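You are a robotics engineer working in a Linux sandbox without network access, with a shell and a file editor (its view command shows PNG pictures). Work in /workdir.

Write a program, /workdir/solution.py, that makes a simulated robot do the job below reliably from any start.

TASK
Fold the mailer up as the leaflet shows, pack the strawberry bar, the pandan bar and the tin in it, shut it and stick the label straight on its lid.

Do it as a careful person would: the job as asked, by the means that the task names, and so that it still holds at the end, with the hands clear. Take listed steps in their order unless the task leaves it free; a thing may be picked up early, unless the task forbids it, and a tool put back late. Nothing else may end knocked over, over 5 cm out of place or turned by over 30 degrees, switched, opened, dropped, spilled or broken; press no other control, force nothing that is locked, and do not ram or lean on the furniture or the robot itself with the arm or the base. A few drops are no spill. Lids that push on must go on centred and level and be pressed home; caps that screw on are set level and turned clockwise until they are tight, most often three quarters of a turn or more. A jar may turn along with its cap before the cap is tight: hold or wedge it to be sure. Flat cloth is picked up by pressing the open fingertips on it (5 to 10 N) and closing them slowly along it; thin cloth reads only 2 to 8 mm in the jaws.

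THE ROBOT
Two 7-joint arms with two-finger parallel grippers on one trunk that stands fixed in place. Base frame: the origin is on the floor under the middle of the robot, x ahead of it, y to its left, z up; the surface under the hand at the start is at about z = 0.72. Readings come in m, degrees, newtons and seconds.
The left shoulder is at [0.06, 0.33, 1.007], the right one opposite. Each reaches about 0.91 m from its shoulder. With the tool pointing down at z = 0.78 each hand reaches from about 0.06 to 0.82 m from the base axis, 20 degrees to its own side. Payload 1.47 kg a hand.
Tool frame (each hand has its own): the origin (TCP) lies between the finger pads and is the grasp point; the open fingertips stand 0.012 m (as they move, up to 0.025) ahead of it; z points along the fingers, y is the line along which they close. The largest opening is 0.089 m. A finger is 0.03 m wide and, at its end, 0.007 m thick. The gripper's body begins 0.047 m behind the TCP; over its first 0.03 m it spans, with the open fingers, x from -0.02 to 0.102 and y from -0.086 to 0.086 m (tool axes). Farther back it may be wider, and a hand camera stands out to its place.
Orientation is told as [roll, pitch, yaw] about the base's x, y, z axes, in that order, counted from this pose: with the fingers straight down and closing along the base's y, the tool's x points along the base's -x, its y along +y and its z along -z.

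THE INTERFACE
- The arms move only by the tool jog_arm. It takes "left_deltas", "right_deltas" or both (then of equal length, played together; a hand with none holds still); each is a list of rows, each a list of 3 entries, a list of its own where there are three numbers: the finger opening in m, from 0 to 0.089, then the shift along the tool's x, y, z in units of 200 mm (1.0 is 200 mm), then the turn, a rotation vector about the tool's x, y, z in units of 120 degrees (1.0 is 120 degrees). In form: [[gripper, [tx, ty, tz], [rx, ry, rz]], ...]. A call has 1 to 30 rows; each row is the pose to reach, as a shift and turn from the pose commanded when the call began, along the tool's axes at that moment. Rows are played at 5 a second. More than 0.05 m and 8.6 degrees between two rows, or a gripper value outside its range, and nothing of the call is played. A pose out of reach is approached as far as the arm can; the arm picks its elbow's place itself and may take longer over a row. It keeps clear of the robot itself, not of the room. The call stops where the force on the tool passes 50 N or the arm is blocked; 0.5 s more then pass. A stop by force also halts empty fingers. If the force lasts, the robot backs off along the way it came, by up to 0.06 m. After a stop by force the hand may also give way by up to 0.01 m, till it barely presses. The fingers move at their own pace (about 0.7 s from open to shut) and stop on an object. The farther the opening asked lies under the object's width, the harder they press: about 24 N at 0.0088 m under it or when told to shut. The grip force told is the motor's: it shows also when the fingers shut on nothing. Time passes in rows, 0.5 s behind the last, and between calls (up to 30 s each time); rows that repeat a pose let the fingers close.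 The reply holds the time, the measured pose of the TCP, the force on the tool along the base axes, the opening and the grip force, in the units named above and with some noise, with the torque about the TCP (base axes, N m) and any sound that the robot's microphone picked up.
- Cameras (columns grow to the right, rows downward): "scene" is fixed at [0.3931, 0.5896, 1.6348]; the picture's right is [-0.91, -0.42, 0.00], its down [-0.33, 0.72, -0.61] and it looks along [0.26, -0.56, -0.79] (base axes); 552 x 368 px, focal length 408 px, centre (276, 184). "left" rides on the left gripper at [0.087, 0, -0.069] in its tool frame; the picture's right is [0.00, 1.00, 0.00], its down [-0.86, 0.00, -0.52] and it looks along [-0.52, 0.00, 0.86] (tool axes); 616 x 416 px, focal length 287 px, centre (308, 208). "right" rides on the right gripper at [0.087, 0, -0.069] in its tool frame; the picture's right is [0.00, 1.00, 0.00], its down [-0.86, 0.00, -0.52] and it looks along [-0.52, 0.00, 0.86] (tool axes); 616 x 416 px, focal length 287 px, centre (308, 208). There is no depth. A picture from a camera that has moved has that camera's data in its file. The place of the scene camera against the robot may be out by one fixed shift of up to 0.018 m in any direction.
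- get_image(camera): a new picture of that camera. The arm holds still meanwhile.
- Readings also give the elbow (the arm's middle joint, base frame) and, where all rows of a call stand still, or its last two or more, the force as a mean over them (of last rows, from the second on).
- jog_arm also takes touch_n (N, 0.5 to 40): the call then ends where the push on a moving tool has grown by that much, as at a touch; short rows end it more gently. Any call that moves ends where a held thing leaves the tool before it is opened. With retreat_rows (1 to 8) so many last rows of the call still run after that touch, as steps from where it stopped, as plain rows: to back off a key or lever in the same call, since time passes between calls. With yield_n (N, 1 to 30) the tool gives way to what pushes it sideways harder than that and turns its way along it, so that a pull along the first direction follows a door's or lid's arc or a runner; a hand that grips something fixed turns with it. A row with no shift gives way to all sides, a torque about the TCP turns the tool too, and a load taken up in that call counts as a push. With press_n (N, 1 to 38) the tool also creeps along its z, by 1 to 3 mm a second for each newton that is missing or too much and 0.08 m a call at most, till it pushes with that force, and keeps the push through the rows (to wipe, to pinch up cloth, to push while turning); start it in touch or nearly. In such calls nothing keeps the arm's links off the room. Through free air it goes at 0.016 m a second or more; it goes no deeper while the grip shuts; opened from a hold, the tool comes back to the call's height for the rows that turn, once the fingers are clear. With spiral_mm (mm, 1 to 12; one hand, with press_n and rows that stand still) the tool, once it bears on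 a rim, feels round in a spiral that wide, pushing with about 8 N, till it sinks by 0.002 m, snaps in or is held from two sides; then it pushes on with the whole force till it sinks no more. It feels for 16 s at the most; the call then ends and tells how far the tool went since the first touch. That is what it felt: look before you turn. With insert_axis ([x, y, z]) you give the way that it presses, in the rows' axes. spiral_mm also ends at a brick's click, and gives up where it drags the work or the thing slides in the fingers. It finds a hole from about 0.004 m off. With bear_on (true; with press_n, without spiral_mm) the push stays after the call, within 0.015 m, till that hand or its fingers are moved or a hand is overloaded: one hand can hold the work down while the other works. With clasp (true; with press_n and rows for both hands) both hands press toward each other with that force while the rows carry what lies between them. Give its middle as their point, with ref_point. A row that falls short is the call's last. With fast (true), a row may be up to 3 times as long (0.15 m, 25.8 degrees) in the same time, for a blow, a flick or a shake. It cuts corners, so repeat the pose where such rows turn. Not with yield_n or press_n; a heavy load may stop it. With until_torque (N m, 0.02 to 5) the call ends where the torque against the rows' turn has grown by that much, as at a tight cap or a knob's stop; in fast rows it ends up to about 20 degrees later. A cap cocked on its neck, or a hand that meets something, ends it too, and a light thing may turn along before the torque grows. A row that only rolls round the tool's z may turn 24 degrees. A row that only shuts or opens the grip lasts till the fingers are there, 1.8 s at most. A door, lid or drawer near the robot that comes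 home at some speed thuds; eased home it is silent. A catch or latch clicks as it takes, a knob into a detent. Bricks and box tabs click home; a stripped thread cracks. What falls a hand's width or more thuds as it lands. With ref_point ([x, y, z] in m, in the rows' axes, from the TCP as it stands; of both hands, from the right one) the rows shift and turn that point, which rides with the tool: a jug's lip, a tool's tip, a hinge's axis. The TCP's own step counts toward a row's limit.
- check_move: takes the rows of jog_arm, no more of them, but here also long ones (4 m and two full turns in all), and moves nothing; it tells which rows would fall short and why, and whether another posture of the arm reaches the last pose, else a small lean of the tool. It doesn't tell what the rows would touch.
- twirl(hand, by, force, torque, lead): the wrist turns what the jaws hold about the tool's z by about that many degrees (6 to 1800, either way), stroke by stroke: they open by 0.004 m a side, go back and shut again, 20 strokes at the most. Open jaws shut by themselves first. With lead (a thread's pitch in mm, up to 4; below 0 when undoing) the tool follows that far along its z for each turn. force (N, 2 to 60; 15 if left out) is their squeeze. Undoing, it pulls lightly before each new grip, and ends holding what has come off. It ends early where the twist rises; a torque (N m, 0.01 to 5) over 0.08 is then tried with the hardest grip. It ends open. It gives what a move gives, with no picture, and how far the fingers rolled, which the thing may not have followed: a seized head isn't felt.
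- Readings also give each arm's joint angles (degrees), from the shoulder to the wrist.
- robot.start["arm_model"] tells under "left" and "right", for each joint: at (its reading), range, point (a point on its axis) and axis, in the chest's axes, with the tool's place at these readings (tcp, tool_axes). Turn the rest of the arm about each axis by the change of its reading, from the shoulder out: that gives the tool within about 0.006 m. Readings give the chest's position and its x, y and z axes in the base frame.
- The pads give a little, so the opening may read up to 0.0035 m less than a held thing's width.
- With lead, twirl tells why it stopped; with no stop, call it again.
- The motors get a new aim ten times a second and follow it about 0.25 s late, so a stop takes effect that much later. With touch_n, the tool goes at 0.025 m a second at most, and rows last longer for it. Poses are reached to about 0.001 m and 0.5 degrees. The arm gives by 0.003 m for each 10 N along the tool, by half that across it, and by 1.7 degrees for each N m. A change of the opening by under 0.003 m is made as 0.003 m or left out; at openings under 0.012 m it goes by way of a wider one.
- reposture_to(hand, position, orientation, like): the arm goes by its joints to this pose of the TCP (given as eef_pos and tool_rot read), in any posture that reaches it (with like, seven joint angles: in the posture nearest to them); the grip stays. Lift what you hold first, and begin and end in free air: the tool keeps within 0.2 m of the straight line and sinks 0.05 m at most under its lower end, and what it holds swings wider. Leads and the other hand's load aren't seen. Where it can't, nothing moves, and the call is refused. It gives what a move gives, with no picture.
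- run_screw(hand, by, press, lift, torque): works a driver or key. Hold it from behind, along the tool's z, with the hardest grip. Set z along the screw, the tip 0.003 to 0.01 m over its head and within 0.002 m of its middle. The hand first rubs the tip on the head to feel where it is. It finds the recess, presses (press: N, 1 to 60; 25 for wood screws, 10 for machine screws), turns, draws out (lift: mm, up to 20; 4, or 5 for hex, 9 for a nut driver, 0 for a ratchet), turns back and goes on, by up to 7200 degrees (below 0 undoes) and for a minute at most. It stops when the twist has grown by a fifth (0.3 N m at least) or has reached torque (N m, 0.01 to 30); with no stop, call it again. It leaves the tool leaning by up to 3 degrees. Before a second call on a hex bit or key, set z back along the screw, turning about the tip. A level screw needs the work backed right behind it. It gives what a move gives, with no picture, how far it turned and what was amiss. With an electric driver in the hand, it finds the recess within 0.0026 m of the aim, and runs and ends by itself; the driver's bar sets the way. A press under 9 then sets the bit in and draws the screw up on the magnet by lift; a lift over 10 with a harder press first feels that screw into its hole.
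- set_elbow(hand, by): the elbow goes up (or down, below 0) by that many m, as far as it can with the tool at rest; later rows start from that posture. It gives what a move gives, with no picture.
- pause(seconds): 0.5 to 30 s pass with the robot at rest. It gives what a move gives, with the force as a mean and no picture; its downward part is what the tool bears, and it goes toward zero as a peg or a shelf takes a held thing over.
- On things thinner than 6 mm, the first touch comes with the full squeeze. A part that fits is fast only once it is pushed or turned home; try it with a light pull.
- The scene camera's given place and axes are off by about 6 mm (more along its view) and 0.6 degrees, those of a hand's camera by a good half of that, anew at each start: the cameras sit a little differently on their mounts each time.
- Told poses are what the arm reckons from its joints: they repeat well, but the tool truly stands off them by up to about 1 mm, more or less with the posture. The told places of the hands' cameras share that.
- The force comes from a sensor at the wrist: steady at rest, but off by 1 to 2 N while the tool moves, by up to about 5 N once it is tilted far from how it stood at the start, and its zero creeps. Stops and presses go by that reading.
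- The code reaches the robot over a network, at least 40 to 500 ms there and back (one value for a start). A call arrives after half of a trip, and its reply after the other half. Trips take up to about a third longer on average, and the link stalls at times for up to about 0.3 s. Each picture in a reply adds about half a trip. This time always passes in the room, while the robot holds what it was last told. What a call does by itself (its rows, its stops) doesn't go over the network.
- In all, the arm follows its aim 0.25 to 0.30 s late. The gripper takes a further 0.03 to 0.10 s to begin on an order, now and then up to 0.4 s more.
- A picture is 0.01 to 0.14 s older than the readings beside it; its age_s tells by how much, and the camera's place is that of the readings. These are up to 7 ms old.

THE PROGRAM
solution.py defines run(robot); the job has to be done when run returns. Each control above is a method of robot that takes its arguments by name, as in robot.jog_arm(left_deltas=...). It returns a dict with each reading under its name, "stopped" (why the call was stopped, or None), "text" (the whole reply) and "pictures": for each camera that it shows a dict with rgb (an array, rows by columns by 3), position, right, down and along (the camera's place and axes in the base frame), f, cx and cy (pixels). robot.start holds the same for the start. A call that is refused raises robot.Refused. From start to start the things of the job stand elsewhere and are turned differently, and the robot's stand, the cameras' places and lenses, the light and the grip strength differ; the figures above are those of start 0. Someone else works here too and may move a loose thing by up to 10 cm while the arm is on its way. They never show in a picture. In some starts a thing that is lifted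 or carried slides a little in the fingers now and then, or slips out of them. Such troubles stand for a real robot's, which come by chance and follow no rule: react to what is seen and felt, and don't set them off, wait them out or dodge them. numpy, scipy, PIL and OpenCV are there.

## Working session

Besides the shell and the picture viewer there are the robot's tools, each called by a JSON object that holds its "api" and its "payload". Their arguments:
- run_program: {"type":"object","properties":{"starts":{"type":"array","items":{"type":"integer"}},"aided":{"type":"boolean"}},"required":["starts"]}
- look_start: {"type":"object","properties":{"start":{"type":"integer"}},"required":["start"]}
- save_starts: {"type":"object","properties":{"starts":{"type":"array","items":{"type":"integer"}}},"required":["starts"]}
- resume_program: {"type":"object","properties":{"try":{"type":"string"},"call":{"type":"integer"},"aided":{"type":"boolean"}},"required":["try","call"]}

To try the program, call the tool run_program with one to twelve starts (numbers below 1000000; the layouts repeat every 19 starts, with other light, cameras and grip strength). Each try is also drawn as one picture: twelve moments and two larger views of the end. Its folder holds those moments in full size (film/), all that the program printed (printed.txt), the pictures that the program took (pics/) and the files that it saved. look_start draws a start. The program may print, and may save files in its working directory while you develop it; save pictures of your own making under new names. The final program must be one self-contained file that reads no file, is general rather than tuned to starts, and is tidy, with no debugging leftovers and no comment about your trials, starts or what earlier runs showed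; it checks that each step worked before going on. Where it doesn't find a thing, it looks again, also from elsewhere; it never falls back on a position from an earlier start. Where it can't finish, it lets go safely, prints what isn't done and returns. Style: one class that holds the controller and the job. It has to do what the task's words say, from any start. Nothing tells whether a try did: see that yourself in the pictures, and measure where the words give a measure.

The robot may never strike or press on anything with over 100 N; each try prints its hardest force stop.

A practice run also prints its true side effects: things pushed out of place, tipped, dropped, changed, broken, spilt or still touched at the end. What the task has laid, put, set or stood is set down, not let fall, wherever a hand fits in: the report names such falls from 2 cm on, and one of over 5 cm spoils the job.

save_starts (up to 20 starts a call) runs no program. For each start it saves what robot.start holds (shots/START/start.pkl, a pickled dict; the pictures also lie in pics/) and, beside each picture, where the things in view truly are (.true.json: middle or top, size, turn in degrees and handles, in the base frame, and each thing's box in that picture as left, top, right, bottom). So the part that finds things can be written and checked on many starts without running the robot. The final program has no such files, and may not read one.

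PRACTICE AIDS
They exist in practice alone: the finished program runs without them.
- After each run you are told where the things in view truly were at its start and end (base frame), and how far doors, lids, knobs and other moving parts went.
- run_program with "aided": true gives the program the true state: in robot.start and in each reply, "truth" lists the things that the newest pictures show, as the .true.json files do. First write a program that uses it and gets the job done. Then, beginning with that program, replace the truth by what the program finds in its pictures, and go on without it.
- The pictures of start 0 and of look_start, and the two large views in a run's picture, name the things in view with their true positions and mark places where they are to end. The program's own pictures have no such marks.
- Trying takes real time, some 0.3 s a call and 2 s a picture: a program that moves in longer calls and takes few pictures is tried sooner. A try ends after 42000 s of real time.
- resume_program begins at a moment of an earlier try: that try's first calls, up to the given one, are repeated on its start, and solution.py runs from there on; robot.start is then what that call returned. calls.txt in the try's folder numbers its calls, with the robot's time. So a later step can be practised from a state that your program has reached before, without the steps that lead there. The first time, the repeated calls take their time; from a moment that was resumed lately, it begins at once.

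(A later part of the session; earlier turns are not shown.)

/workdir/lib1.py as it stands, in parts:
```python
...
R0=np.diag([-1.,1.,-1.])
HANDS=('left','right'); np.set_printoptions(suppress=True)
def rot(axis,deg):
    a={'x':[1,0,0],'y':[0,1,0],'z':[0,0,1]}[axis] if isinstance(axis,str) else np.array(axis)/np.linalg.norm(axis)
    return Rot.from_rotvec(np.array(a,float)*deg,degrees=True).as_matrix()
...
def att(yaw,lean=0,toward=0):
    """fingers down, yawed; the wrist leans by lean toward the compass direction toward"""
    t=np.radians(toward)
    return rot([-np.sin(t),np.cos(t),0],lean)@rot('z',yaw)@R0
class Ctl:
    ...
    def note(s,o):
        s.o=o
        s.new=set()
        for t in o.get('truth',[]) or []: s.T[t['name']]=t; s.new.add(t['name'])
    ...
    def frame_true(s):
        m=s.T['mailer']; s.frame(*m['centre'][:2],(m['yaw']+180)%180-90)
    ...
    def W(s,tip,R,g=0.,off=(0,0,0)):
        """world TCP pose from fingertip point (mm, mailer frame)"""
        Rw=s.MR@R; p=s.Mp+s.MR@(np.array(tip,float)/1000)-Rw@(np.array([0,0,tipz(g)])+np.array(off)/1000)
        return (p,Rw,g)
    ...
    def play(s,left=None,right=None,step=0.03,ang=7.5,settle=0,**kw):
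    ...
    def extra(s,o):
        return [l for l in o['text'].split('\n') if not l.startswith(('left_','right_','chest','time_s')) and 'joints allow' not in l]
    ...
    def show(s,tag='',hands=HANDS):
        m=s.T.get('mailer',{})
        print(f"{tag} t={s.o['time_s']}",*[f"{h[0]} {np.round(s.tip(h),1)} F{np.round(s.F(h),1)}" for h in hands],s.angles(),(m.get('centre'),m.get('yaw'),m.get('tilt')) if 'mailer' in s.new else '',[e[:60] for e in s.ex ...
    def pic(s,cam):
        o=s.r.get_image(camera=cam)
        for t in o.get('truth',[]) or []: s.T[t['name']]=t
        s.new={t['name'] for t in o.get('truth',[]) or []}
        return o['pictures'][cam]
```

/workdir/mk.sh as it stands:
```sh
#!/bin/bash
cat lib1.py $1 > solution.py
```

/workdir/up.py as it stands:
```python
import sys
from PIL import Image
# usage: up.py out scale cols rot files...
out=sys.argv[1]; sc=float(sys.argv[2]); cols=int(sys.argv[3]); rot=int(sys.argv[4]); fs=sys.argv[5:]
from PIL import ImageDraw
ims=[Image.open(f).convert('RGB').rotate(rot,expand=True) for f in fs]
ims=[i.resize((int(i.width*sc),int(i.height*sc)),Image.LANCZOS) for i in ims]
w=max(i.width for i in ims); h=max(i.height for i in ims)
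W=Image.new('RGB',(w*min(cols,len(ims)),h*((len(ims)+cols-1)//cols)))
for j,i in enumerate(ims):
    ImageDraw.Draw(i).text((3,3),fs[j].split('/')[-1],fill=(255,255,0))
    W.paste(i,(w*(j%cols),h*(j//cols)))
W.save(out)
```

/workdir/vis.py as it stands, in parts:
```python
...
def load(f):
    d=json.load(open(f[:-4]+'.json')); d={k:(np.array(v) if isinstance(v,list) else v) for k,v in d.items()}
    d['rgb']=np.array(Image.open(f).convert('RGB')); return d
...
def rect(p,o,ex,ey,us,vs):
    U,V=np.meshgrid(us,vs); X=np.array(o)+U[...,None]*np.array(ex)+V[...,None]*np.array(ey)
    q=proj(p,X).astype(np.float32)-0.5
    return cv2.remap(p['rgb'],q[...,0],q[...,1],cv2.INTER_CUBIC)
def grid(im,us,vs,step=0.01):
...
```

```bash
cd /workdir; python3 - <<'E'
import pickle,numpy as np
for i in range(19):
    s=pickle.load(open(f'shots/{i}/start.pkl','rb'))
    print(i,np.round(s['left_joint angles']).astype(int),np.round(s['right_joint angles']).astype(int))
E
cat > kin.py <<'E'
import numpy as np
from scipy.spatial.transform import Rotation as Rot
def rodr(a,t):
    K=np.array([[0,-a[2],a[1]],[a[2],0,-a[0]],[-a[1],a[0],0]]); return np.eye(3)+np.sin(t)*K+(1-np.cos(t))*K@K
class Arm:
    def __init__(s,start,h):
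        m=start['arm_model'][h]; c=np.array(start['chest position'])
        s.at=np.radians(m['at']); s.lim=np.radians(m['range']); s.pt=np.array(m['point'])+c
        s.ax=np.array(m['axis']); s.ax/=np.linalg.norm(s.ax,axis=1)[:,None]
        s.tcp=np.array(m['tcp'])+c; s.R=Rot.from_matrix(np.array(m['tool_axes']).T).as_matrix()
    def fk(s,q):
        R=np.eye(3); t=np.zeros(3); P=[];A=[]
        for i in range(7):
            P.append(R@s.pt[i]+t); A.append(R@s.ax[i])
            Q=rodr(s.ax[i],q[i]-s.at[i]); t=t+R@(s.pt[i]-Q@s.pt[i]); R=R@Q
        return R@s.tcp+t,R@s.R,np.array(P),np.array(A)
    def ik(s,p,R,q,rest=None,n=60):
        q=np.array(q,float)
        for _ in range(n):
            x,Q,P,A=s.fk(q)
            e=np.r_[p-x,0.3*Rot.from_matrix(R@Q.T).as_rotvec()]
            J=np.vstack([np.cross(A,x-P).T,0.3*A.T])
            Ji=J.T@np.linalg.inv(J@J.T+1e-4*np.eye(6)); d=Ji@e
            if rest is not None: d+=(np.eye(7)-np.linalg.pinv(J)@J)@(0.3*(rest-q))
            m=np.abs(d).max()
            q=np.clip(q+d*min(1,0.3/max(m,1e-9)),s.lim[:,0]+0.02,s.lim[:,1]-0.02)
            if m<1e-4: break
        x,Q,_,_=s.fk(q)
        return q,np.linalg.norm(p-x)+0.3*Rot.from_matrix(R@Q.T).magnitude()
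E
python3 - <<'E'
import pickle,numpy as np
from kin import *
np.set_printoptions(suppress=True,precision=4)
s=pickle.load(open(f'shots/0/start.pkl','rb'))
for h in ('left','right'):
    a=Arm(s,h); x,R,P,A=a.fk(np.zeros(7)); print(h,x,R,P,A,sep='\n')
E
P=runs/011_start1/pics;  python3 up.py v/a.png 1.3 2 180 $(ls $P/*left.png | tail -n +2 | head -3) $(ls $P/*scene.png | tail -1)
```

```text
0 [  41   -8  -12  111   -2   77 -150] [ 105  -38  -87  105  -39   80 -153]
1 [  42  -15   -5  117   -1   78 -142] [-56 -32  41 127  21  79 156]
2 [  79  -22  -64  123  -21   69 -155] [  82  -27  -49  122  -20   77 -140]
3 [  40  -10  -12  119   -2   71 -151] [  74  -44  -42  126  -27   90 -139]
4 [   3   20   21   94   -7   67 -154] [  71  -36  -59  126  -31   76 -154]
5 [  87  -31  -64  122  -29   75 -145] [  82  -29  -48  118  -21   83 -139]
6 [  29   -5    1  112    0   73 -150] [  87  -36  -63  120  -32   80 -144]
7 [  91  -27  -70  125  -27   67 -146] [ -71   22   92  111  -24   71 -151]
8 [  12    3    9  113    0   65 -159] [  82  -30  -48  120  -22   82 -139]
9 [  94  -26  -70  119  -26   72 -145] [  77  -38  -46  127  -26   82 -138]
10 [  81  -18  -60  122  -17   68 -152] [  85  -24  -50  116  -19   80 -139]
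11 [  83  -24  -59  127  -22   67 -144] [ -60   38   85   99  -38   80 -148]
12 [  40  -12  -13  115   -3   77 -152] [  82  -26  -51  124  -20   74 -140]
13 [  60  -32  -34  124  -17   83 -148] [   9    6   22  104   -2   70 -148]
14 [ 122  -33  -96  100  -33   78 -148] [-36   7  -3 100   0  73 142]
15 [  29    0    5  111    0   68 -147] [  78  -35  -46  124  -25   83 -138]
16 [ -30   28   51   90  -23   72 -155] [-56 -15   8 121   2  74 131]
17 [  41   -8  -12  111   -2   77 -150] [  81  -34  -74  118  -34   75 -160]
18 [  15    2    9  116    0   63 -155] [  84  -11  -69  118  -11   66 -161]
left
[-0.0407  0.3298  1.8893]
[[-1.      0.0001 -0.    ]
 [-0.0001 -1.     -0.0001]
 [-0.     -0.0001  1.    ]]
[[ 0.0602  0.3299  1.007 ]
 [ 0.0602  0.3299  1.007 ]
 [ 0.0602  0.3299  1.3   ]
 [ 0.1127  0.3299  1.3   ]
 [ 0.0353  0.3299  1.6425]
 [ 0.0353  0.3299  1.6425]
 [-0.0407  0.3298  1.7395]]
[[ 0.      0.     -1.    ]
 [ 0.0001  1.      0.    ]
 [ 0.      0.     -1.    ]
 [ 0.      1.      0.    ]
 [-0.      0.     -1.    ]
 [ 0.0001  1.      0.    ]
 [ 0.      0.0001 -1.    ]]
right
[-0.0407 -0.3301  1.8894]
[[-1.     -0.      0.0001]
 [ 0.     -1.     -0.0002]
 [ 0.0001 -0.0002  1.    ]]
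[[ 0.0602 -0.3301  1.007 ]
 [ 0.0602 -0.3301  1.007 ]
 [ 0.0602 -0.3301  1.3001]
 [ 0.1127 -0.3301  1.3   ]
 [ 0.0352 -0.3301  1.6425]
 [ 0.0352 -0.3301  1.6425]
 [-0.0408 -0.3301  1.7396]]
[[ 0.      0.      1.    ]
 [ 0.      1.      0.    ]
 [-0.     -0.      1.    ]
 [ 0.      1.      0.    ]
 [ 0.0001 -0.0001  1.    ]
 [-0.      1.      0.0001]
 [ 0.0001 -0.0002  1.    ]]
```

View /workdir/v/a.png

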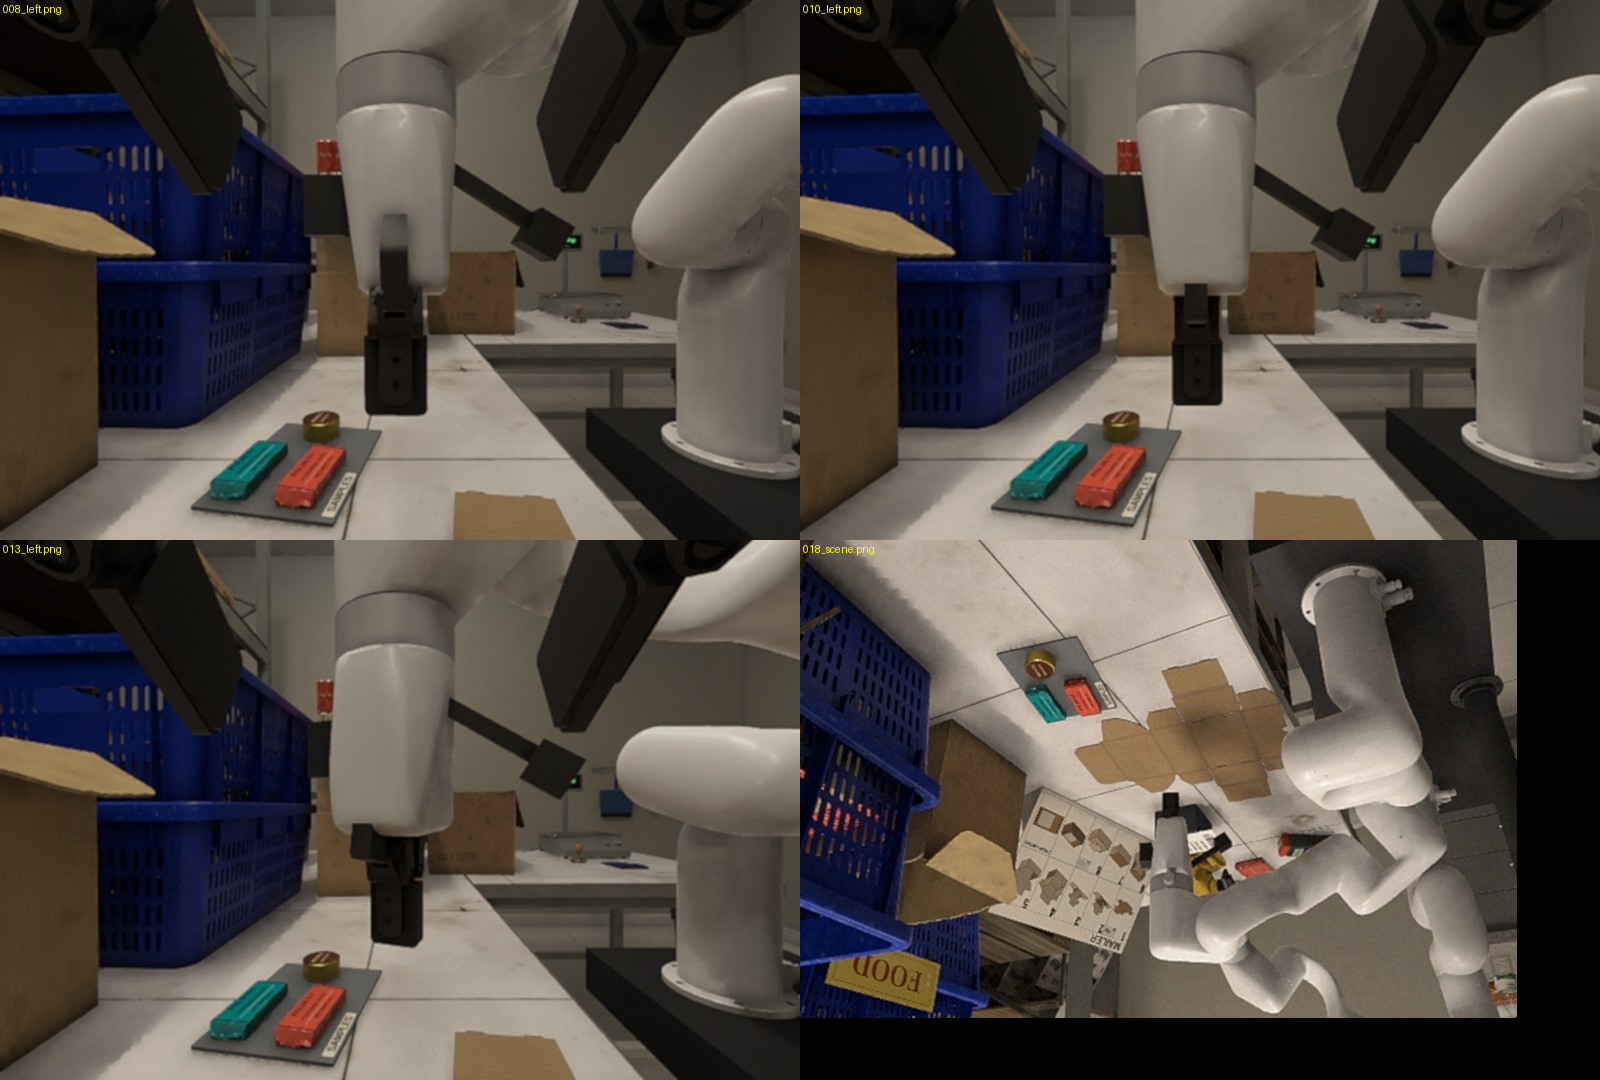

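```bash
cd /workdir; cat kin.py lib1.py > /tmp/l.py; cat >> /tmp/l.py <<'E'
    def repose(s,h,pose,like):
        if not hasattr(s,'arm'): s.arm={k:Arm(s.r.start,k) for k in HANDS}
        p,R,g=pose
        q,e=s.arm[h].ik(p,R,np.radians(like),np.radians(like))
        o=s.r.reposture_to(hand=h,position=p.tolist(),orientation=Rot.from_matrix(R@R0).as_euler('xyz',degrees=True).tolist(),like=np.degrees(q).tolist())
        s.note(o); s.p[h]=p; s.R[h]=R
        print('repose',h,np.round(np.degrees(q)),round(e,4),o[h+'_joint angles'],s.extra(o))
E
cp /tmp/l.py lib1.py
cat > e1.py <<'E'
def run(robot):
    c=Ctl(robot); c.MR=np.eye(3); c.Mp=np.zeros(3)
    def look(RR,g):
        c.play(right=[(np.array([0.45,-0.10,0.93]),RR,g)],settle=3); c.pic('left'); print(c.o['right_eef_pos'],c.o['right_tool_rot'],c.o['right_grip_width'],c.o['left_eef_pos'],c.o['left_tool_rot'])
    c.repose('left',(np.array([0.45,0.25,1.0]),att(270),0.089),[0,0,0,110,0,70,90])
    c.repose('right',(np.array([0.45,-0.2,0.95]),att(90),0.089),[0,0,0,110,0,70,90])
    c.play(left=[(np.array([0.45,0.0,1.0]),att(270,59,90),0.089)])
    look(att(90),0.089); look(att(90),0.045); look(att(90),0.0)
E
./mk.sh e1.py
```

```text
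(no output)
```

{"api": "run_program", "payload": {"starts": [1]}}

```text
start 1: the program ran to its end; ended at 17 s after 9 calls; force stops 0; side effects: none; picture: runs/012_start1/film.png
truly, at the start (base frame, m): mailer middle [0.372, -0.025, 0.721], turned -97.0 degrees; strawberry bar middle [0.545, -0.291, 0.735], turned -102.0 degrees; mailer inside top [0.376, -0.025, 0.723], turned -97.0 degrees; pandan bar middle [0.618, -0.303, 0.735], turned -99.0 degrees; tin middle [0.561, -0.403, 0.738], turned -100.0 degrees; label middle [0.544, 0.245, 0.795], turned -93.0 degrees; mailer left outer wall middle [0.388, 0.105, 0.721], turned to -0.0 degrees (shut 90.0, open 0.0); mailer left wall top middle [0.394, 0.146, 0.721], turned to 0.0 degrees (shut 90.0, open 0.0); mailer right inner wall middle [0.346, -0.235, 0.721], turned to 0.0 degrees (shut 90.0, open 0.0); sample board middle [0.568, -0.335, 0.723], turned -100.0 degrees; mailer left front ear middle [0.295, 0.101, 0.721], turned to -0.0 degrees (shut 90.0, open 0.0); mailer left back ear middle [0.478, 0.078, 0.721], turned to 0.0 degrees (shut 90.0, open 0.0); mailer left inner wall middle [0.399, 0.186, 0.721], turned to 0.0 degrees (shut 90.0, open 0.0); mailer right wall top middle [0.351, -0.195, 0.721], turned to 0.0 degrees (shut 90.0, open 0.0); mailer front wall middle [0.279, -0.013, 0.721], turned to 0.0 degrees (shut 90.0, open 0.0); mailer back wall middle [0.466, -0.036, 0.721], turned to -0.0 degrees (shut 90.0, open 0.0)
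truly, at the end (base frame, m): mailer middle [0.372, -0.025, 0.721], turned -97.0 degrees; strawberry bar middle [0.545, -0.291, 0.735], turned -102.0 degrees; mailer inside top [0.376, -0.025, 0.723], turned -97.0 degrees; pandan bar middle [0.618, -0.303, 0.735], turned -99.0 degrees; tin middle [0.561, -0.403, 0.738], turned -100.0 degrees; label middle [0.544, 0.245, 0.795], turned -93.0 degrees; mailer right back ear middle [0.45, -0.151, 0.721], turned to 0.0 degrees (shut 90.0, open 0.0); mailer back wall middle [0.466, -0.036, 0.721], turned to -0.0 degrees (shut 90.0, open 0.0); mailer right outer wall middle [0.356, -0.155, 0.721], turned to -0.0 degrees (shut 90.0, open 0.0); mailer right lid wing middle [0.543, -0.157, 0.721], turned to 0.0 degrees (shut 90.0, open 0.0); mailer lid middle [0.557, -0.048, 0.721], turned to -0.0 degrees (shut 90.0, open 0.0); mailer right wall top middle [0.351, -0.195, 0.721], turned to 0.0 degrees (shut 90.0, open 0.0); mailer right inner wall middle [0.346, -0.235, 0.721], turned to 0.0 degrees (shut 90.0, open 0.0); mailer left back ear middle [0.478, 0.078, 0.721], turned to 0.0 degrees (shut 90.0, open 0.0); mailer right front ear middle [0.266, -0.128, 0.721], turned to -0.0 degrees (shut 90.0, open 0.0); mailer front wall middle [0.279, -0.013, 0.721], turned to 0.0 degrees (shut 90.0, open 0.0)
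truly, parts that move: mailer left outer wall turns from 90 (shut) to 0 (open) degrees: -0 at the start, -0 to -0 on the way, -0 at the end; mailer left wall top turns from 90 (shut) to 0 (open) degrees: 0 at the start, 0 to 0 on the way, 0 at the end; mailer right inner wall turns from 90 (shut) to 0 (open) degrees: 0 at the start, 0 to 0 on the way, 0 at the end; mailer left front ear turns from 90 (shut) to 0 (open) degrees: -0 at the start, -0 to -0 on the way, -0 at the end; mailer left back ear turns from 90 (shut) to 0 (open) degrees: 0 at the start, 0 to 0 on the way, 0 at the end; mailer left inner wall turns from 90 (shut) to 0 (open) degrees: 0 at the start, 0 to 0 on the way, 0 at the end; mailer right wall top turns from 90 (shut) to 0 (open) degrees: 0 at the start, 0 to 0 on the way, 0 at the end; mailer front wall turns from 90 (shut) to 0 (open) degrees: 0 at the start, 0 to 0 on the way, 0 at the end
repose left [  4. -15.   6. 127.   2.  68. 100.] 0.0 [1.3, -15.2, 9.3, 127.0, 2.6, 67.9, 99.4] []
repose right [  8. -10.  10. 131.   2.  59. 107.] 0.0 [7.6, -10.1, 10.4, 130.6, 2.0, 59.4, 106.7] []
[0.4499, -0.0997, 0.9297] [0.0, 0.1, 90.1] 0.0888 [0.4502, 0.0002, 1.0002] [0.3, -59.1, -90.4]
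[0.4499, -0.0998, 0.9297] [0.0, 0.1, 90.1] 0.0452 [0.4502, 0.0001, 1.0002] [0.3, -59.1, -90.4]
[0.4499, -0.0998, 0.9297] [0.0, 0.1, 90.1] 0.0 [0.4502, 0.0001, 1.0002] [0.3, -59.1, -90.4]
```

```bash
cd /workdir; python3 - <<'E'
from vis import *
import glob
ims=[]
us=np.arange(-0.09,0.12,0.0004); vs=np.arange(-0.2,0.04,0.0004)
p=load('runs/011_start1/pics/010_left.png')
g=lambda im:(255*(im/255.)**0.55).astype(np.uint8)
ims.append(grid(g(rect(p,[0.4498,-0.1201,0.8996],[-1,0,0],[0,0,-1],us,vs)),us,vs))
fs=sorted(glob.glob('runs/012_start1/pics/*left.png'))[1:]
us=np.arange(-0.1,0.1,0.0004)
for f in (fs[0],fs[2]):
    ims.append(grid(g(rect(load(f),[0.4499,-0.0997+0.012,0.9297],[-1,0,0],[0,0,-1],us,vs)),us,vs))
Image.fromarray(np.hstack(ims)).save('v/a.png')
E
```

```text
(no output)
```

View /workdir/v/a.png

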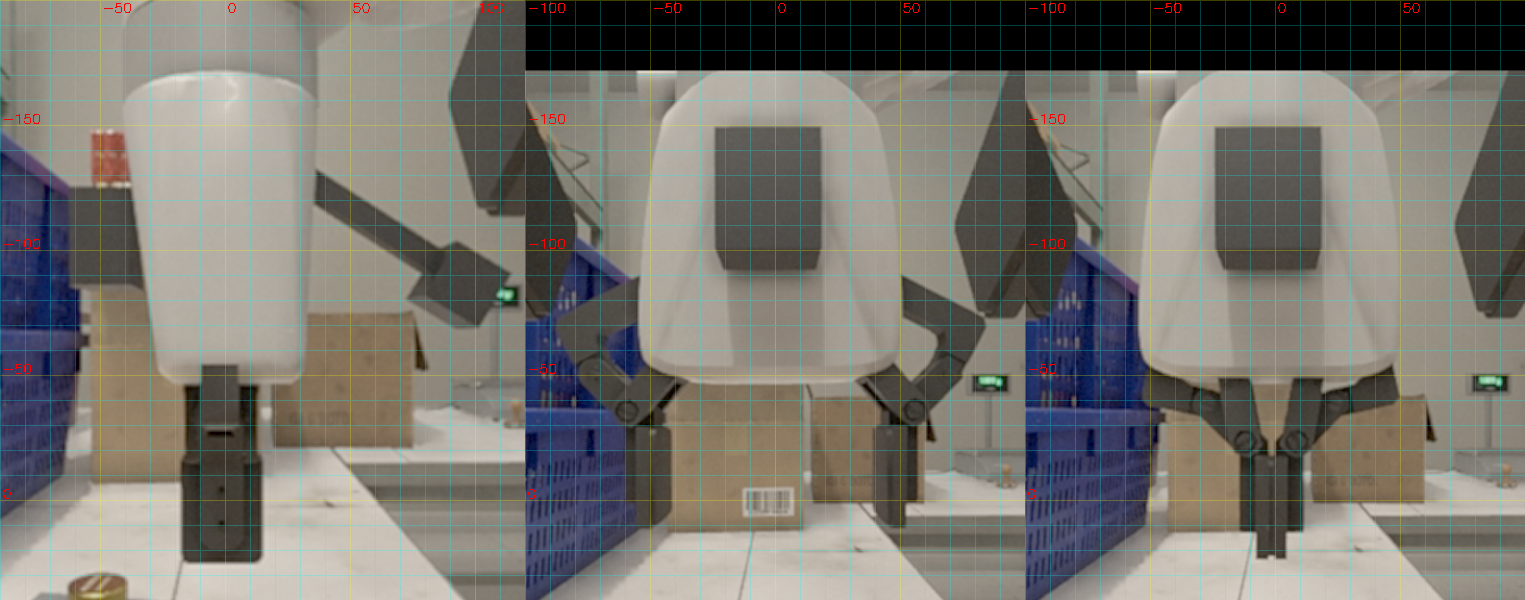

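```bash
cd /workdir; cat > e1.py <<'E'
def run(robot):
    c=Ctl(robot); c.frame_true()
    Rr=att(-90,25,-90); Rl=att(270,4,180); G=0.089; off=(0,-44.5,0)
    c.repose('left',c.W([-140,40,200],Rl,G,off),[0,0,0,110,0,70,90])
    c.play(right=[c.W([5,-75,25],Rr,0.089)],left=[c.W([-138,40,15],Rl,G,off)]); c.show('above')
    c.play(right=[c.W([3,-75,-3],Rr,0.089)],left=[c.W([-138,40,0.3],Rl,G,off)],step=0.004,settle=2); c.show('hold')
    c.pic('left'); c.pic('right')
    def P(a,r,l=4): return c.W([-56.4-r*np.cos(np.radians(a)),40,0.3+r*np.sin(np.radians(a))],att(270,l,180),G,off)
    c.play(left=[P(0,75),P(0,69)]); c.show('push')
    for a,r in ((6,68),(12,67),(17,66),(22,65),(27,64),(33,64),(40,64),(50,64)):
        c.play(left=[P(a,r)]); c.show(f'lift{a}')
    c.play(left=[c.W([-145,40,50],Rl,G,off)]); c.show('off')
    c.note(robot.pause(seconds=3)); c.show()
E
./mk.sh e1.py
```

```text
(no output)
```

{"api": "run_program", "payload": {"starts": [8], "aided": true}}

```text
start 8: the program ran to its end; ended at 25 s after 16 calls; force stops 0; side effects: mailer is still touched; picture: runs/013_start8/film.png
truly, at the start (base frame, m): mailer middle [0.415, 0.062, 0.721], turned -90.0 degrees; strawberry bar middle [0.591, -0.286, 0.735], turned 170.0 degrees; mailer inside top [0.419, 0.062, 0.723], turned -90.0 degrees; pandan bar middle [0.58, -0.359, 0.735], turned 173.0 degrees; tin middle [0.479, -0.305, 0.738], turned 172.0 degrees; label middle [0.549, 0.342, 0.795], turned -88.0 degrees; mailer left back ear middle [0.508, 0.177, 0.721], turned to 0.0 degrees (shut 90.0, open 0.0); mailer left lid wing middle [0.601, 0.171, 0.721], turned to 0.0 degrees (shut 90.0, open 0.0); mailer back wall middle [0.509, 0.061, 0.721], turned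 to -0.0 degrees (shut 90.0, open 0.0); mailer left outer wall middle [0.415, 0.193, 0.721], turned to -0.0 degrees (shut 90.0, open 0.0); mailer left wall top middle [0.416, 0.234, 0.721], turned to 0.0 degrees (shut 90.0, open 0.0); mailer lid middle [0.601, 0.061, 0.721], turned to -0.0 degrees (shut 90.0, open 0.0); label feeder middle [0.586, 0.343, 0.757], turned -88.0 degrees; mailer left inner wall middle [0.416, 0.274, 0.721], turned to 0.0 degrees (shut 90.0, open 0.0); mailer left front ear middle [0.323, 0.178, 0.721], turned to -0.0 degrees (shut 90.0, open 0.0); mailer tuck flap middle [0.69, 0.06, 0.721], turned to -0.0 degrees (shut 90.0, open 0.0)
truly, at the end (base frame, m): mailer middle [0.422, 0.061, 0.721], turned -93.0 degrees; strawberry bar middle [0.591, -0.286, 0.735], turned 170.0 degrees; mailer inside top [0.426, 0.061, 0.723], turned -93.0 degrees; pandan bar middle [0.58, -0.359, 0.735], turned 173.0 degrees; label middle [0.549, 0.342, 0.795], turned -88.0 degrees; mailer right outer wall middle [0.416, -0.069, 0.722], turned to 0.0 degrees (shut 90.0, open 0.0); mailer front wall middle [0.329, 0.066, 0.726], turned to 6.2 degrees (shut 90.0, open 0.0); mailer right back ear middle [0.509, -0.058, 0.722], turned to 0.1 degrees (shut 90.0, open 0.0); mailer left front ear middle [0.336, 0.181, 0.725], turned to 0.0 degrees (shut 90.0, open 0.0); mailer right front ear middle [0.324, -0.049, 0.725], turned to 0.0 degrees (shut 90.0, open 0.0); mailer back wall middle [0.516, 0.057, 0.721], turned to 0.0 degrees (shut 90.0, open 0.0); mailer left outer wall middle [0.429, 0.192, 0.722], turned to 0.0 degrees (shut 90.0, open 0.0); mailer right lid wing middle [0.602, -0.058, 0.722], turned to 0.0 degrees (shut 90.0, open 0.0); mailer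 left wall top middle [0.431, 0.233, 0.722], turned to -0.0 degrees (shut 90.0, open 0.0); mailer lid middle [0.608, 0.052, 0.722], turned to -0.0 degrees (shut 90.0, open 0.0); mailer left back ear middle [0.52, 0.172, 0.722], turned to 0.0 degrees (shut 90.0, open 0.0)
truly, parts that move: mailer left back ear turns from 90 (shut) to 0 (open) degrees: 0 at the start, 0 to 0 on the way, 0 at the end; mailer left lid wing turns from 90 (shut) to 0 (open) degrees: 0 at the start, 0 to 0 on the way, 0 at the end; mailer back wall turns from 90 (shut) to 0 (open) degrees: -0 at the start, -0 to -0 on the way, 0 at the end; mailer left outer wall turns from 90 (shut) to 0 (open) degrees: -0 at the start, -0 to -0 on the way, 0 at the end; mailer left wall top turns from 90 (shut) to 0 (open) degrees: 0 at the start, 0 to 0 on the way, -0 at the end; mailer lid turns from 90 (shut) to 0 (open) degrees: -0 at the start, -0 to -0 on the way, -0 at the end; mailer left inner wall turns from 90 (shut) to 0 (open) degrees: 0 at the start, 0 to 0 on the way, 0 at the end; mailer left front ear turns from 90 (shut) to 0 (open) degrees: -0 at the start, -0 to -0 on the way, 0 at the end
repose left [ 17. -27.  25. 147.  10.  55. 124.] 0.0 [16.2, -27.2, 25.2, 146.8, 10.4, 55.5, 123.4] []
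above t=9.7 l [-94.   39.9  18.2] F[0.  0.  0.1] r [  4.6 -75.2  24.4] F[ 0.1 -0.5  0. ] {} ([0.415, 0.062, 0.721], -90.0, 0) 
hold t=12.3 l [-93.8  39.8   3.5] F[-0.3  0.1  1.4] r [  6.4 -74.4   7.8] F[-1.8 -3.3 22.6] {} ([0.415, 0.062, 0.721], -90.0, 0) 
push t=13.5 l [-86.3  40.4   2.9] F[-9.   0.9  6.3] r [  6.7 -74.4   7.8] F[-1.1 -3.  21.9] {} ([0.415, 0.062, 0.721], -91.0, 0) 
lift6 t=14.3 l [-84.4  41.8   8.1] F[-5.9  1.4 -0.7] r [  7.2 -74.3   7.7] F[ 0.2 -2.2 21.1] {'front': 3.8} ([0.417, 0.062, 0.722], -91.0, 0) 
lift12 t=15.1 l [-83.3  42.1  14.3] F[-6.9  1.8 -1.1] r [  7.5 -74.3   7.7] F[ 0.5 -1.9 21. ] {'front': 8.6} ([0.417, 0.062, 0.722], -91.0, 0) 
lift17 t=15.9 l [-81.6  42.3  19.5] F[-8.1  2.5 -1.2] r [  7.7 -74.2   7.7] F[ 1.  -1.7 20.5] {'front': 12.4} ([0.418, 0.062, 0.722], -92.0, 0) 
lift22 t=16.7 l [-78.8  42.8  24.3] F[-9.   3.8 -1. ] r [  7.9 -73.8   7.9] F[ 1.5 -1.2 20. ] {'front': 16.4} ([0.419, 0.062, 0.722], -92.0, 0) 
lift27 t=17.6 l [-75.7  43.4  29.1] F[-9.1  5.  -0.4] r [  8.1 -73.7   7.8] F[ 1.9 -1.  19.5] {'front': 20.3} ([0.42, 0.062, 0.722], -92.0, 0) 
lift33 t=18.4 l [-72.5  42.9  35.3] F[-9.4  4.8  1.2] r [  8.1 -73.6   7.7] F[ 2.  -0.8 19.4] {'front': 25.2} ([0.42, 0.062, 0.721], -92.0, 0) 
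lift40 t=19.2 l [-61.5  40.   44.1] F[-0.1  0.  -0.1] r [  8.1 -73.5   7.8] F[ 1.7 -0.8 19.2] {'front': 6.2} ([0.422, 0.061, 0.721], -93.0, 0) 
lift50 t=20.0 l [-52.7  39.9  52.8] F[-0.2  0.2 -0.1] r [  8.  -73.5   7.7] F[ 1.3 -0.9 19.4] {'front': 6.2} ([0.422, 0.061, 0.721], -93.0, 0) 
off t=21.0 l [-100.8   40.3   53.1] F[-0.1  0.3  0.1] r [  8.  -73.5   7.7] F[ 2.1 -0.8 19. ] {'front': 6.2} ([0.422, 0.061, 0.721], -93.0, 0) 
 t=24.6 l [-100.4   40.2   53.1] F[0.  0.3 0. ] r [  8.  -73.5   7.7] F[ 1.5 -0.8 19.2] {'front': 6.2} ([0.422, 0.061, 0.721], -93.0, 0)
```

```bash
cd /workdir; cat > e1.py <<'E'
def run(robot):
    c=Ctl(robot); c.frame_true()
    Rr=att(-90,30,-90); G=0.035; hw=G/2+3
    c.play(right=[c.W([5,-45,25],Rr,0.089)],left=[c.W([-160,40,100],att(0),G)]); c.show('above')
    c.play(right=[c.W([3,-45,0],Rr,0.089)],step=0.004,settle=2); c.show('hold')
    c.pic('left'); c.pic('right')
    hw=G*500+3
    # finger A on the right (-y), B on the left (+y); leading face x_t=-16
    A=(-16,-hw,0); B=(-16,hw,0); yA=20; yB=yA+2*hw
    Rl=att(8); 
    c.play(left=[c.W([-137,yA,12],Rl,G,A)]); c.play(left=[c.W([-137,yA,0.3],Rl,G,A)],step=0.004); c.show('down')
    c.play(left=[c.W([-127.5,yA,0.3],Rl,G,A)],step=0.003); c.show('push')
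    roll=12; zA=0.3+2*hw*np.sin(np.radians(roll))+0.6
    c.play(left=[c.W([-127,yA,zA],att(8,roll,90),G,A)],step=0.003,ang=4); c.show('roll')
    c.play(left=[c.W([-127,yA,zA],att(0,roll,90),G,A),c.W([-133,yA,zA],att(-8,roll,90),G,A)],step=0.003,ang=3); c.show('yaw')
    def P(a,r,dz=8,l=roll): return c.W([-56.4-r*np.cos(np.radians(a)),yB,r*np.sin(np.radians(a))-dz],att(-8,l,90),G,B)
    for a,r in ((12,70),(20,70),(30,70),(45,68)):
        c.play(left=[P(a,r)],step=0.005); c.show(f'lift{a}')
    def Q(a,r): return c.W([-56.4-r*np.cos(np.radians(a))-1.5*np.sin(np.radians(a)),50,1.5+r*np.sin(np.radians(a))],att(0,20,90),G,(-16,0,0))
    c.play(left=[c.W([-100,50,42],att(0,20,90),G,(-16,0,0))],step=0.005); c.show('q')
    for a in (70,90,105,120):
        c.play(left=[Q(a,50)],step=0.008); c.show(f'q{a}')
        c.play(left=[Q(a-45,50)],step=0.008); c.show(f'  rest')
    c.note(robot.pause(seconds=10)); c.show()
    c.pic('left'); c.pic('scene')
E
./mk.sh e1.py
```

```text
(no output)
```

{"api": "run_program", "payload": {"starts": [8], "aided": true}}

```text
start 8: the program ran to its end; ended at 45 s after 25 calls; force stops 0; side effects: mailer is still touched; picture: runs/014_start8/film.png
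truly, at the start (base frame, m): mailer middle [0.415, 0.062, 0.721], turned -90.0 degrees; strawberry bar middle [0.591, -0.286, 0.735], turned 170.0 degrees; mailer inside top [0.419, 0.062, 0.723], turned -90.0 degrees; pandan bar middle [0.58, -0.359, 0.735], turned 173.0 degrees; tin middle [0.479, -0.305, 0.738], turned 172.0 degrees; label middle [0.549, 0.342, 0.795], turned -88.0 degrees; mailer left back ear middle [0.508, 0.177, 0.721], turned to 0.0 degrees (shut 90.0, open 0.0); mailer left lid wing middle [0.601, 0.171, 0.721], turned to 0.0 degrees (shut 90.0, open 0.0); mailer back wall middle [0.509, 0.061, 0.721], turned to -0.0 degrees (shut 90.0, open 0.0); mailer left outer wall middle [0.415, 0.193, 0.721], turned to -0.0 degrees (shut 90.0, open 0.0); mailer left wall top middle [0.416, 0.234, 0.721], turned to 0.0 degrees (shut 90.0, open 0.0); mailer lid middle [0.601, 0.061, 0.721], turned to -0.0 degrees (shut 90.0, open 0.0); label feeder middle [0.586, 0.343, 0.757], turned -88.0 degrees; mailer left inner wall middle [0.416, 0.274, 0.721], turned to 0.0 degrees (shut 90.0, open 0.0); mailer left front ear middle [0.323, 0.178, 0.721], turned to -0.0 degrees (shut 90.0, open 0.0); mailer tuck flap middle [0.69, 0.06, 0.721], turned to -0.0 degrees (shut 90.0, open 0.0)
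truly, at the end (base frame, m): mailer middle [0.415, 0.062, 0.721], turned -90.0 degrees; strawberry bar middle [0.591, -0.286, 0.735], turned 170.0 degrees; mailer inside top [0.419, 0.062, 0.723], turned -90.0 degrees; pandan bar middle [0.58, -0.359, 0.735], turned 173.0 degrees; tin middle [0.479, -0.305, 0.738], turned 172.0 degrees; label middle [0.549, 0.342, 0.795], turned -88.0 degrees; mailer right outer wall middle [0.414, -0.069, 0.722], turned to 0.0 degrees (shut 90.0, open 0.0); mailer left front ear middle [0.323, 0.178, 0.722], turned to 0.0 degrees (shut 90.0, open 0.0); mailer front wall middle [0.322, 0.063, 0.721], turned to 0.0 degrees (shut 90.0, open 0.0); mailer back wall middle [0.509, 0.062, 0.721], turned to -0.0 degrees (shut 90.0, open 0.0); mailer right back ear middle [0.507, -0.054, 0.722], turned to 0.0 degrees (shut 90.0, open 0.0); mailer right front ear middle [0.322, -0.052, 0.722], turned to 0.0 degrees (shut 90.0, open 0.0); mailer right wall top middle [0.414, -0.11, 0.722], turned to -0.0 degrees (shut 90.0, open 0.0); mailer left outer wall middle [0.416, 0.193, 0.722], turned to 0.0 degrees (shut 90.0, open 0.0); mailer left wall top middle [0.416, 0.234, 0.722], turned to -0.0 degrees (shut 90.0, open 0.0); mailer right inner wall middle [0.414, -0.15, 0.722], turned to -0.0 degrees (shut 90.0, open 0.0)
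truly, parts that move: mailer left back ear turns from 90 (shut) to 0 (open) degrees: 0 at the start, 0 to 0 on the way, 0 at the end; mailer left lid wing turns from 90 (shut) to 0 (open) degrees: 0 at the start, 0 to 0 on the way, 0 at the end; mailer back wall turns from 90 (shut) to 0 (open) degrees: -0 at the start, -0 to -0 on the way, -0 at the end; mailer left outer wall turns from 90 (shut) to 0 (open) degrees: -0 at the start, -0 to -0 on the way, 0 at the end; mailer left wall top turns from 90 (shut) to 0 (open) degrees: 0 at the start, 0 to 0 on the way, -0 at the end; mailer lid turns from 90 (shut) to 0 (open) degrees: -0 at the start, -0 to -0 on the way, -0 at the end; mailer left inner wall turns from 90 (shut) to 0 (open) degrees: 0 at the start, 0 to 0 on the way, 0 at the end; mailer left front ear turns from 90 (shut) to 0 (open) degrees: -0 at the start, -0 to -0 on the way, 0 at the end
=5.6 l [-160.3   40.5  100.4] F[0.  0.1 0.1] r [  4.7 -44.3   9.9] F[-4.8 -3.9 22. ] {} ([0.415, 0.062, 0.721], -90.0, 0) 
down t=8.2 l [-156.4   37.8    0.7] F[0.  0.  0.2] r [  4.8 -44.2   9.8] F[-4.4 -3.8 21.8] {} ([0.415, 0.062, 0.721], -90.0, 0) 
push t=9.7 l [-149.2   38.7    1.1] F[-4.8 -0.1  3.8] r [  4.9 -44.1   9.9] F[-4.  -3.8 21.3] {} ([0.415, 0.062, 0.721], -90.0, 0) 
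roll t=10.9 l [-146.    37.8    5.9] F[ 0.1  0.2 -0.1] r [  5.  -44.1   9.8] F[-3.7 -3.9 21.3] {'front': 0.7} ([0.415, 0.062, 0.721], -90.0, 0) 
yaw t=14.8 l [-145.4   41.8    5.4] F[1.3 3.6 9.4] r [  5.2 -44.    9.8] F[-3.5 -3.6 21.3] {} ([0.415, 0.062, 0.721], -90.0, 0) 
lift12 t=15.8 l [-144.1   44.3   10.6] F[-0.1  0.4 -0.1] r [  5.2 -44.    9.8] F[-3.4 -3.6 21. ] {} ([0.415, 0.062, 0.721], -90.0, 0) 
lift20 t=16.8 l [-141.5   43.3   19.6] F[-0.2  0.4 -0.2] r [  5.2 -44.    9.8] F[-3.5 -3.5 21.2] {} ([0.415, 0.062, 0.721], -90.0, 0) 
lift30 t=18.0 l [-136.2   43.6   31.7] F[-0.1  0.5 -0.1] r [  5.2 -44.    9.8] F[-3.7 -3.7 21.6] {} ([0.415, 0.062, 0.721], -90.0, 0) 
lift45 t=19.5 l [-124.2   43.9   44.6] F[-0.3  0.4  0. ] r [  5.2 -44.    9.8] F[-3.4 -3.9 21.2] {} ([0.415, 0.062, 0.721], -90.0, 0) 
q t=20.7 l [-116.6   50.6   42.1] F[0.  0.5 0. ] r [  5.2 -44.    9.8] F[-3.1 -3.2 20.8] {} ([0.415, 0.062, 0.721], -90.0, 0) 
q70 t=22.1 l [-91.9  49.9  48.8] F[-0.3  0.4 -0.3] r [  5.1 -44.3   9.9] F[-3.4 -3.2 21.2] {} ([0.415, 0.062, 0.721], -90.0, 0) 
  rest t=23.7 l [-119.4   50.6   23.3] F[ 0.   0.6 -0.1] r [  5.1 -44.3   9.9] F[-3.4 -3.4 21.2] {} ([0.415, 0.062, 0.721], -90.0, 0) 
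q90 t=25.7 l [-74.7  50.5  52.2] F[-0.2  0.4 -0.1] r [  5.1 -44.3   9.9] F[-3.4 -3.6 21.3] {} ([0.415, 0.062, 0.721], -90.0, 0) 
  rest t=27.3 l [-109.4   50.4   37.4] F[0.1 0.5 0. ] r [  5.1 -44.3   9.9] F[-3.1 -3.4 20.8] {} ([0.415, 0.062, 0.721], -90.0, 0) 
q105 t=29.3 l [-61.8  50.4  49.8] F[-0.4  0.4  0. ] r [  5.1 -44.3   9.9] F[-3.  -3.4 20.8] {} ([0.415, 0.062, 0.721], -90.0, 0) 
  rest t=30.9 l [-99.6  50.6  45.6] F[-0.2  0.3  0. ] r [  5.1 -44.2   9.9] F[-2.9 -3.6 20.8] {} ([0.415, 0.062, 0.721], -90.0, 0) 
q120 t=33.0 l [-49.   50.   44.9] F[-0.1  0.4 -0.2] r [  5.2 -44.2   9.9] F[-3.1 -3.6 21. ] {} ([0.415, 0.062, 0.721], -90.0, 0) 
  rest t=34.6 l [-87.5  50.1  50.5] F[-0.1  0.5 -0.2] r [  5.2 -44.2   9.9] F[-3.  -3.3 21. ] {} ([0.415, 0.062, 0.721], -90.0, 0) 
 t=45.1 l [-87.5  50.2  50.5] F[ 0.   0.5 -0.2] r [  5.3 -44.2   9.9] F[-2.9 -3.2 20.8] {} ([0.415, 0.062, 0.721], -90.0, 0)
```

```bash
cd /workdir; cat > e1.py <<'E'
def run(robot):
    c=Ctl(robot); c.frame_true()
    Rr=att(-90,30,-90); G=0.089
    def Rl(yaw,pitch,roll): return rot('z',yaw)@rot('y',-pitch)@rot('x',-roll)@att(270)
    A=(-14,-44.5,0); B=(14,-44.5,0); yA=20; yB=yA+28
    c.repose('left',c.W([-140,40,200],Rl(6,4,0),G,A),[0,0,0,110,0,70,90])
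    c.play(right=[c.W([5,-55,25],Rr,0.089)],left=[c.W([-137,yA,15],Rl(6,4,0),G,A)]); c.show('above')
    c.play(right=[c.W([3,-55,0],Rr,0.089)],left=[c.W([-137,yA,0.5],Rl(6,4,0),G,A)],step=0.004,settle=2); c.show('hold')
    c.pic('left'); c.pic('right')
    c.play(left=[c.W([-127,yA,0.5],Rl(6,4,0),G,A)],step=0.003); c.show('push')
    roll=14; zA=1.5+28*np.sin(np.radians(roll))
    c.play(left=[c.W([-126.5,yA,zA],Rl(6,4,roll),G,A)],step=0.005,ang=4); c.show('roll')
    c.play(left=[c.W([-126.5,yA,zA],Rl(0,4,roll),G,A),c.W([-130.5,yA,zA],Rl(-8,4,roll),G,A)],step=0.005,ang=3); c.show('yaw')
    def P(a,r,dz=6,l=roll): return c.W([-56.4-r*np.cos(np.radians(a)),yB,r*np.sin(np.radians(a))-dz],Rl(-8,4,l),G,B)
    for a,r in ((12,70),(20,70),(30,70),(45,68)):
        c.play(left=[P(a,r)],step=0.005); c.show(f'lift{a}')
    def Q(a,r): return c.W([-56.4-r*np.cos(np.radians(a))-1.5*np.sin(np.radians(a)),55,1.5+r*np.sin(np.radians(a))],Rl(0,4,20),G,(0,-44.5,0))
    for a in (70,90,105,120):
        c.play(left=[Q(a,58)],step=0.008); c.show(f'q{a}')
        c.play(left=[Q(a-30,65)],step=0.008); c.show(f'  rest')
    c.note(robot.pause(seconds=10)); c.show()
    c.pic('left'); c.pic('scene')
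E
./mk.sh e1.py; sed -i 's/s.show(s,tag/s.show(s,tag/' lib1.py
```

```text
(no output)
```

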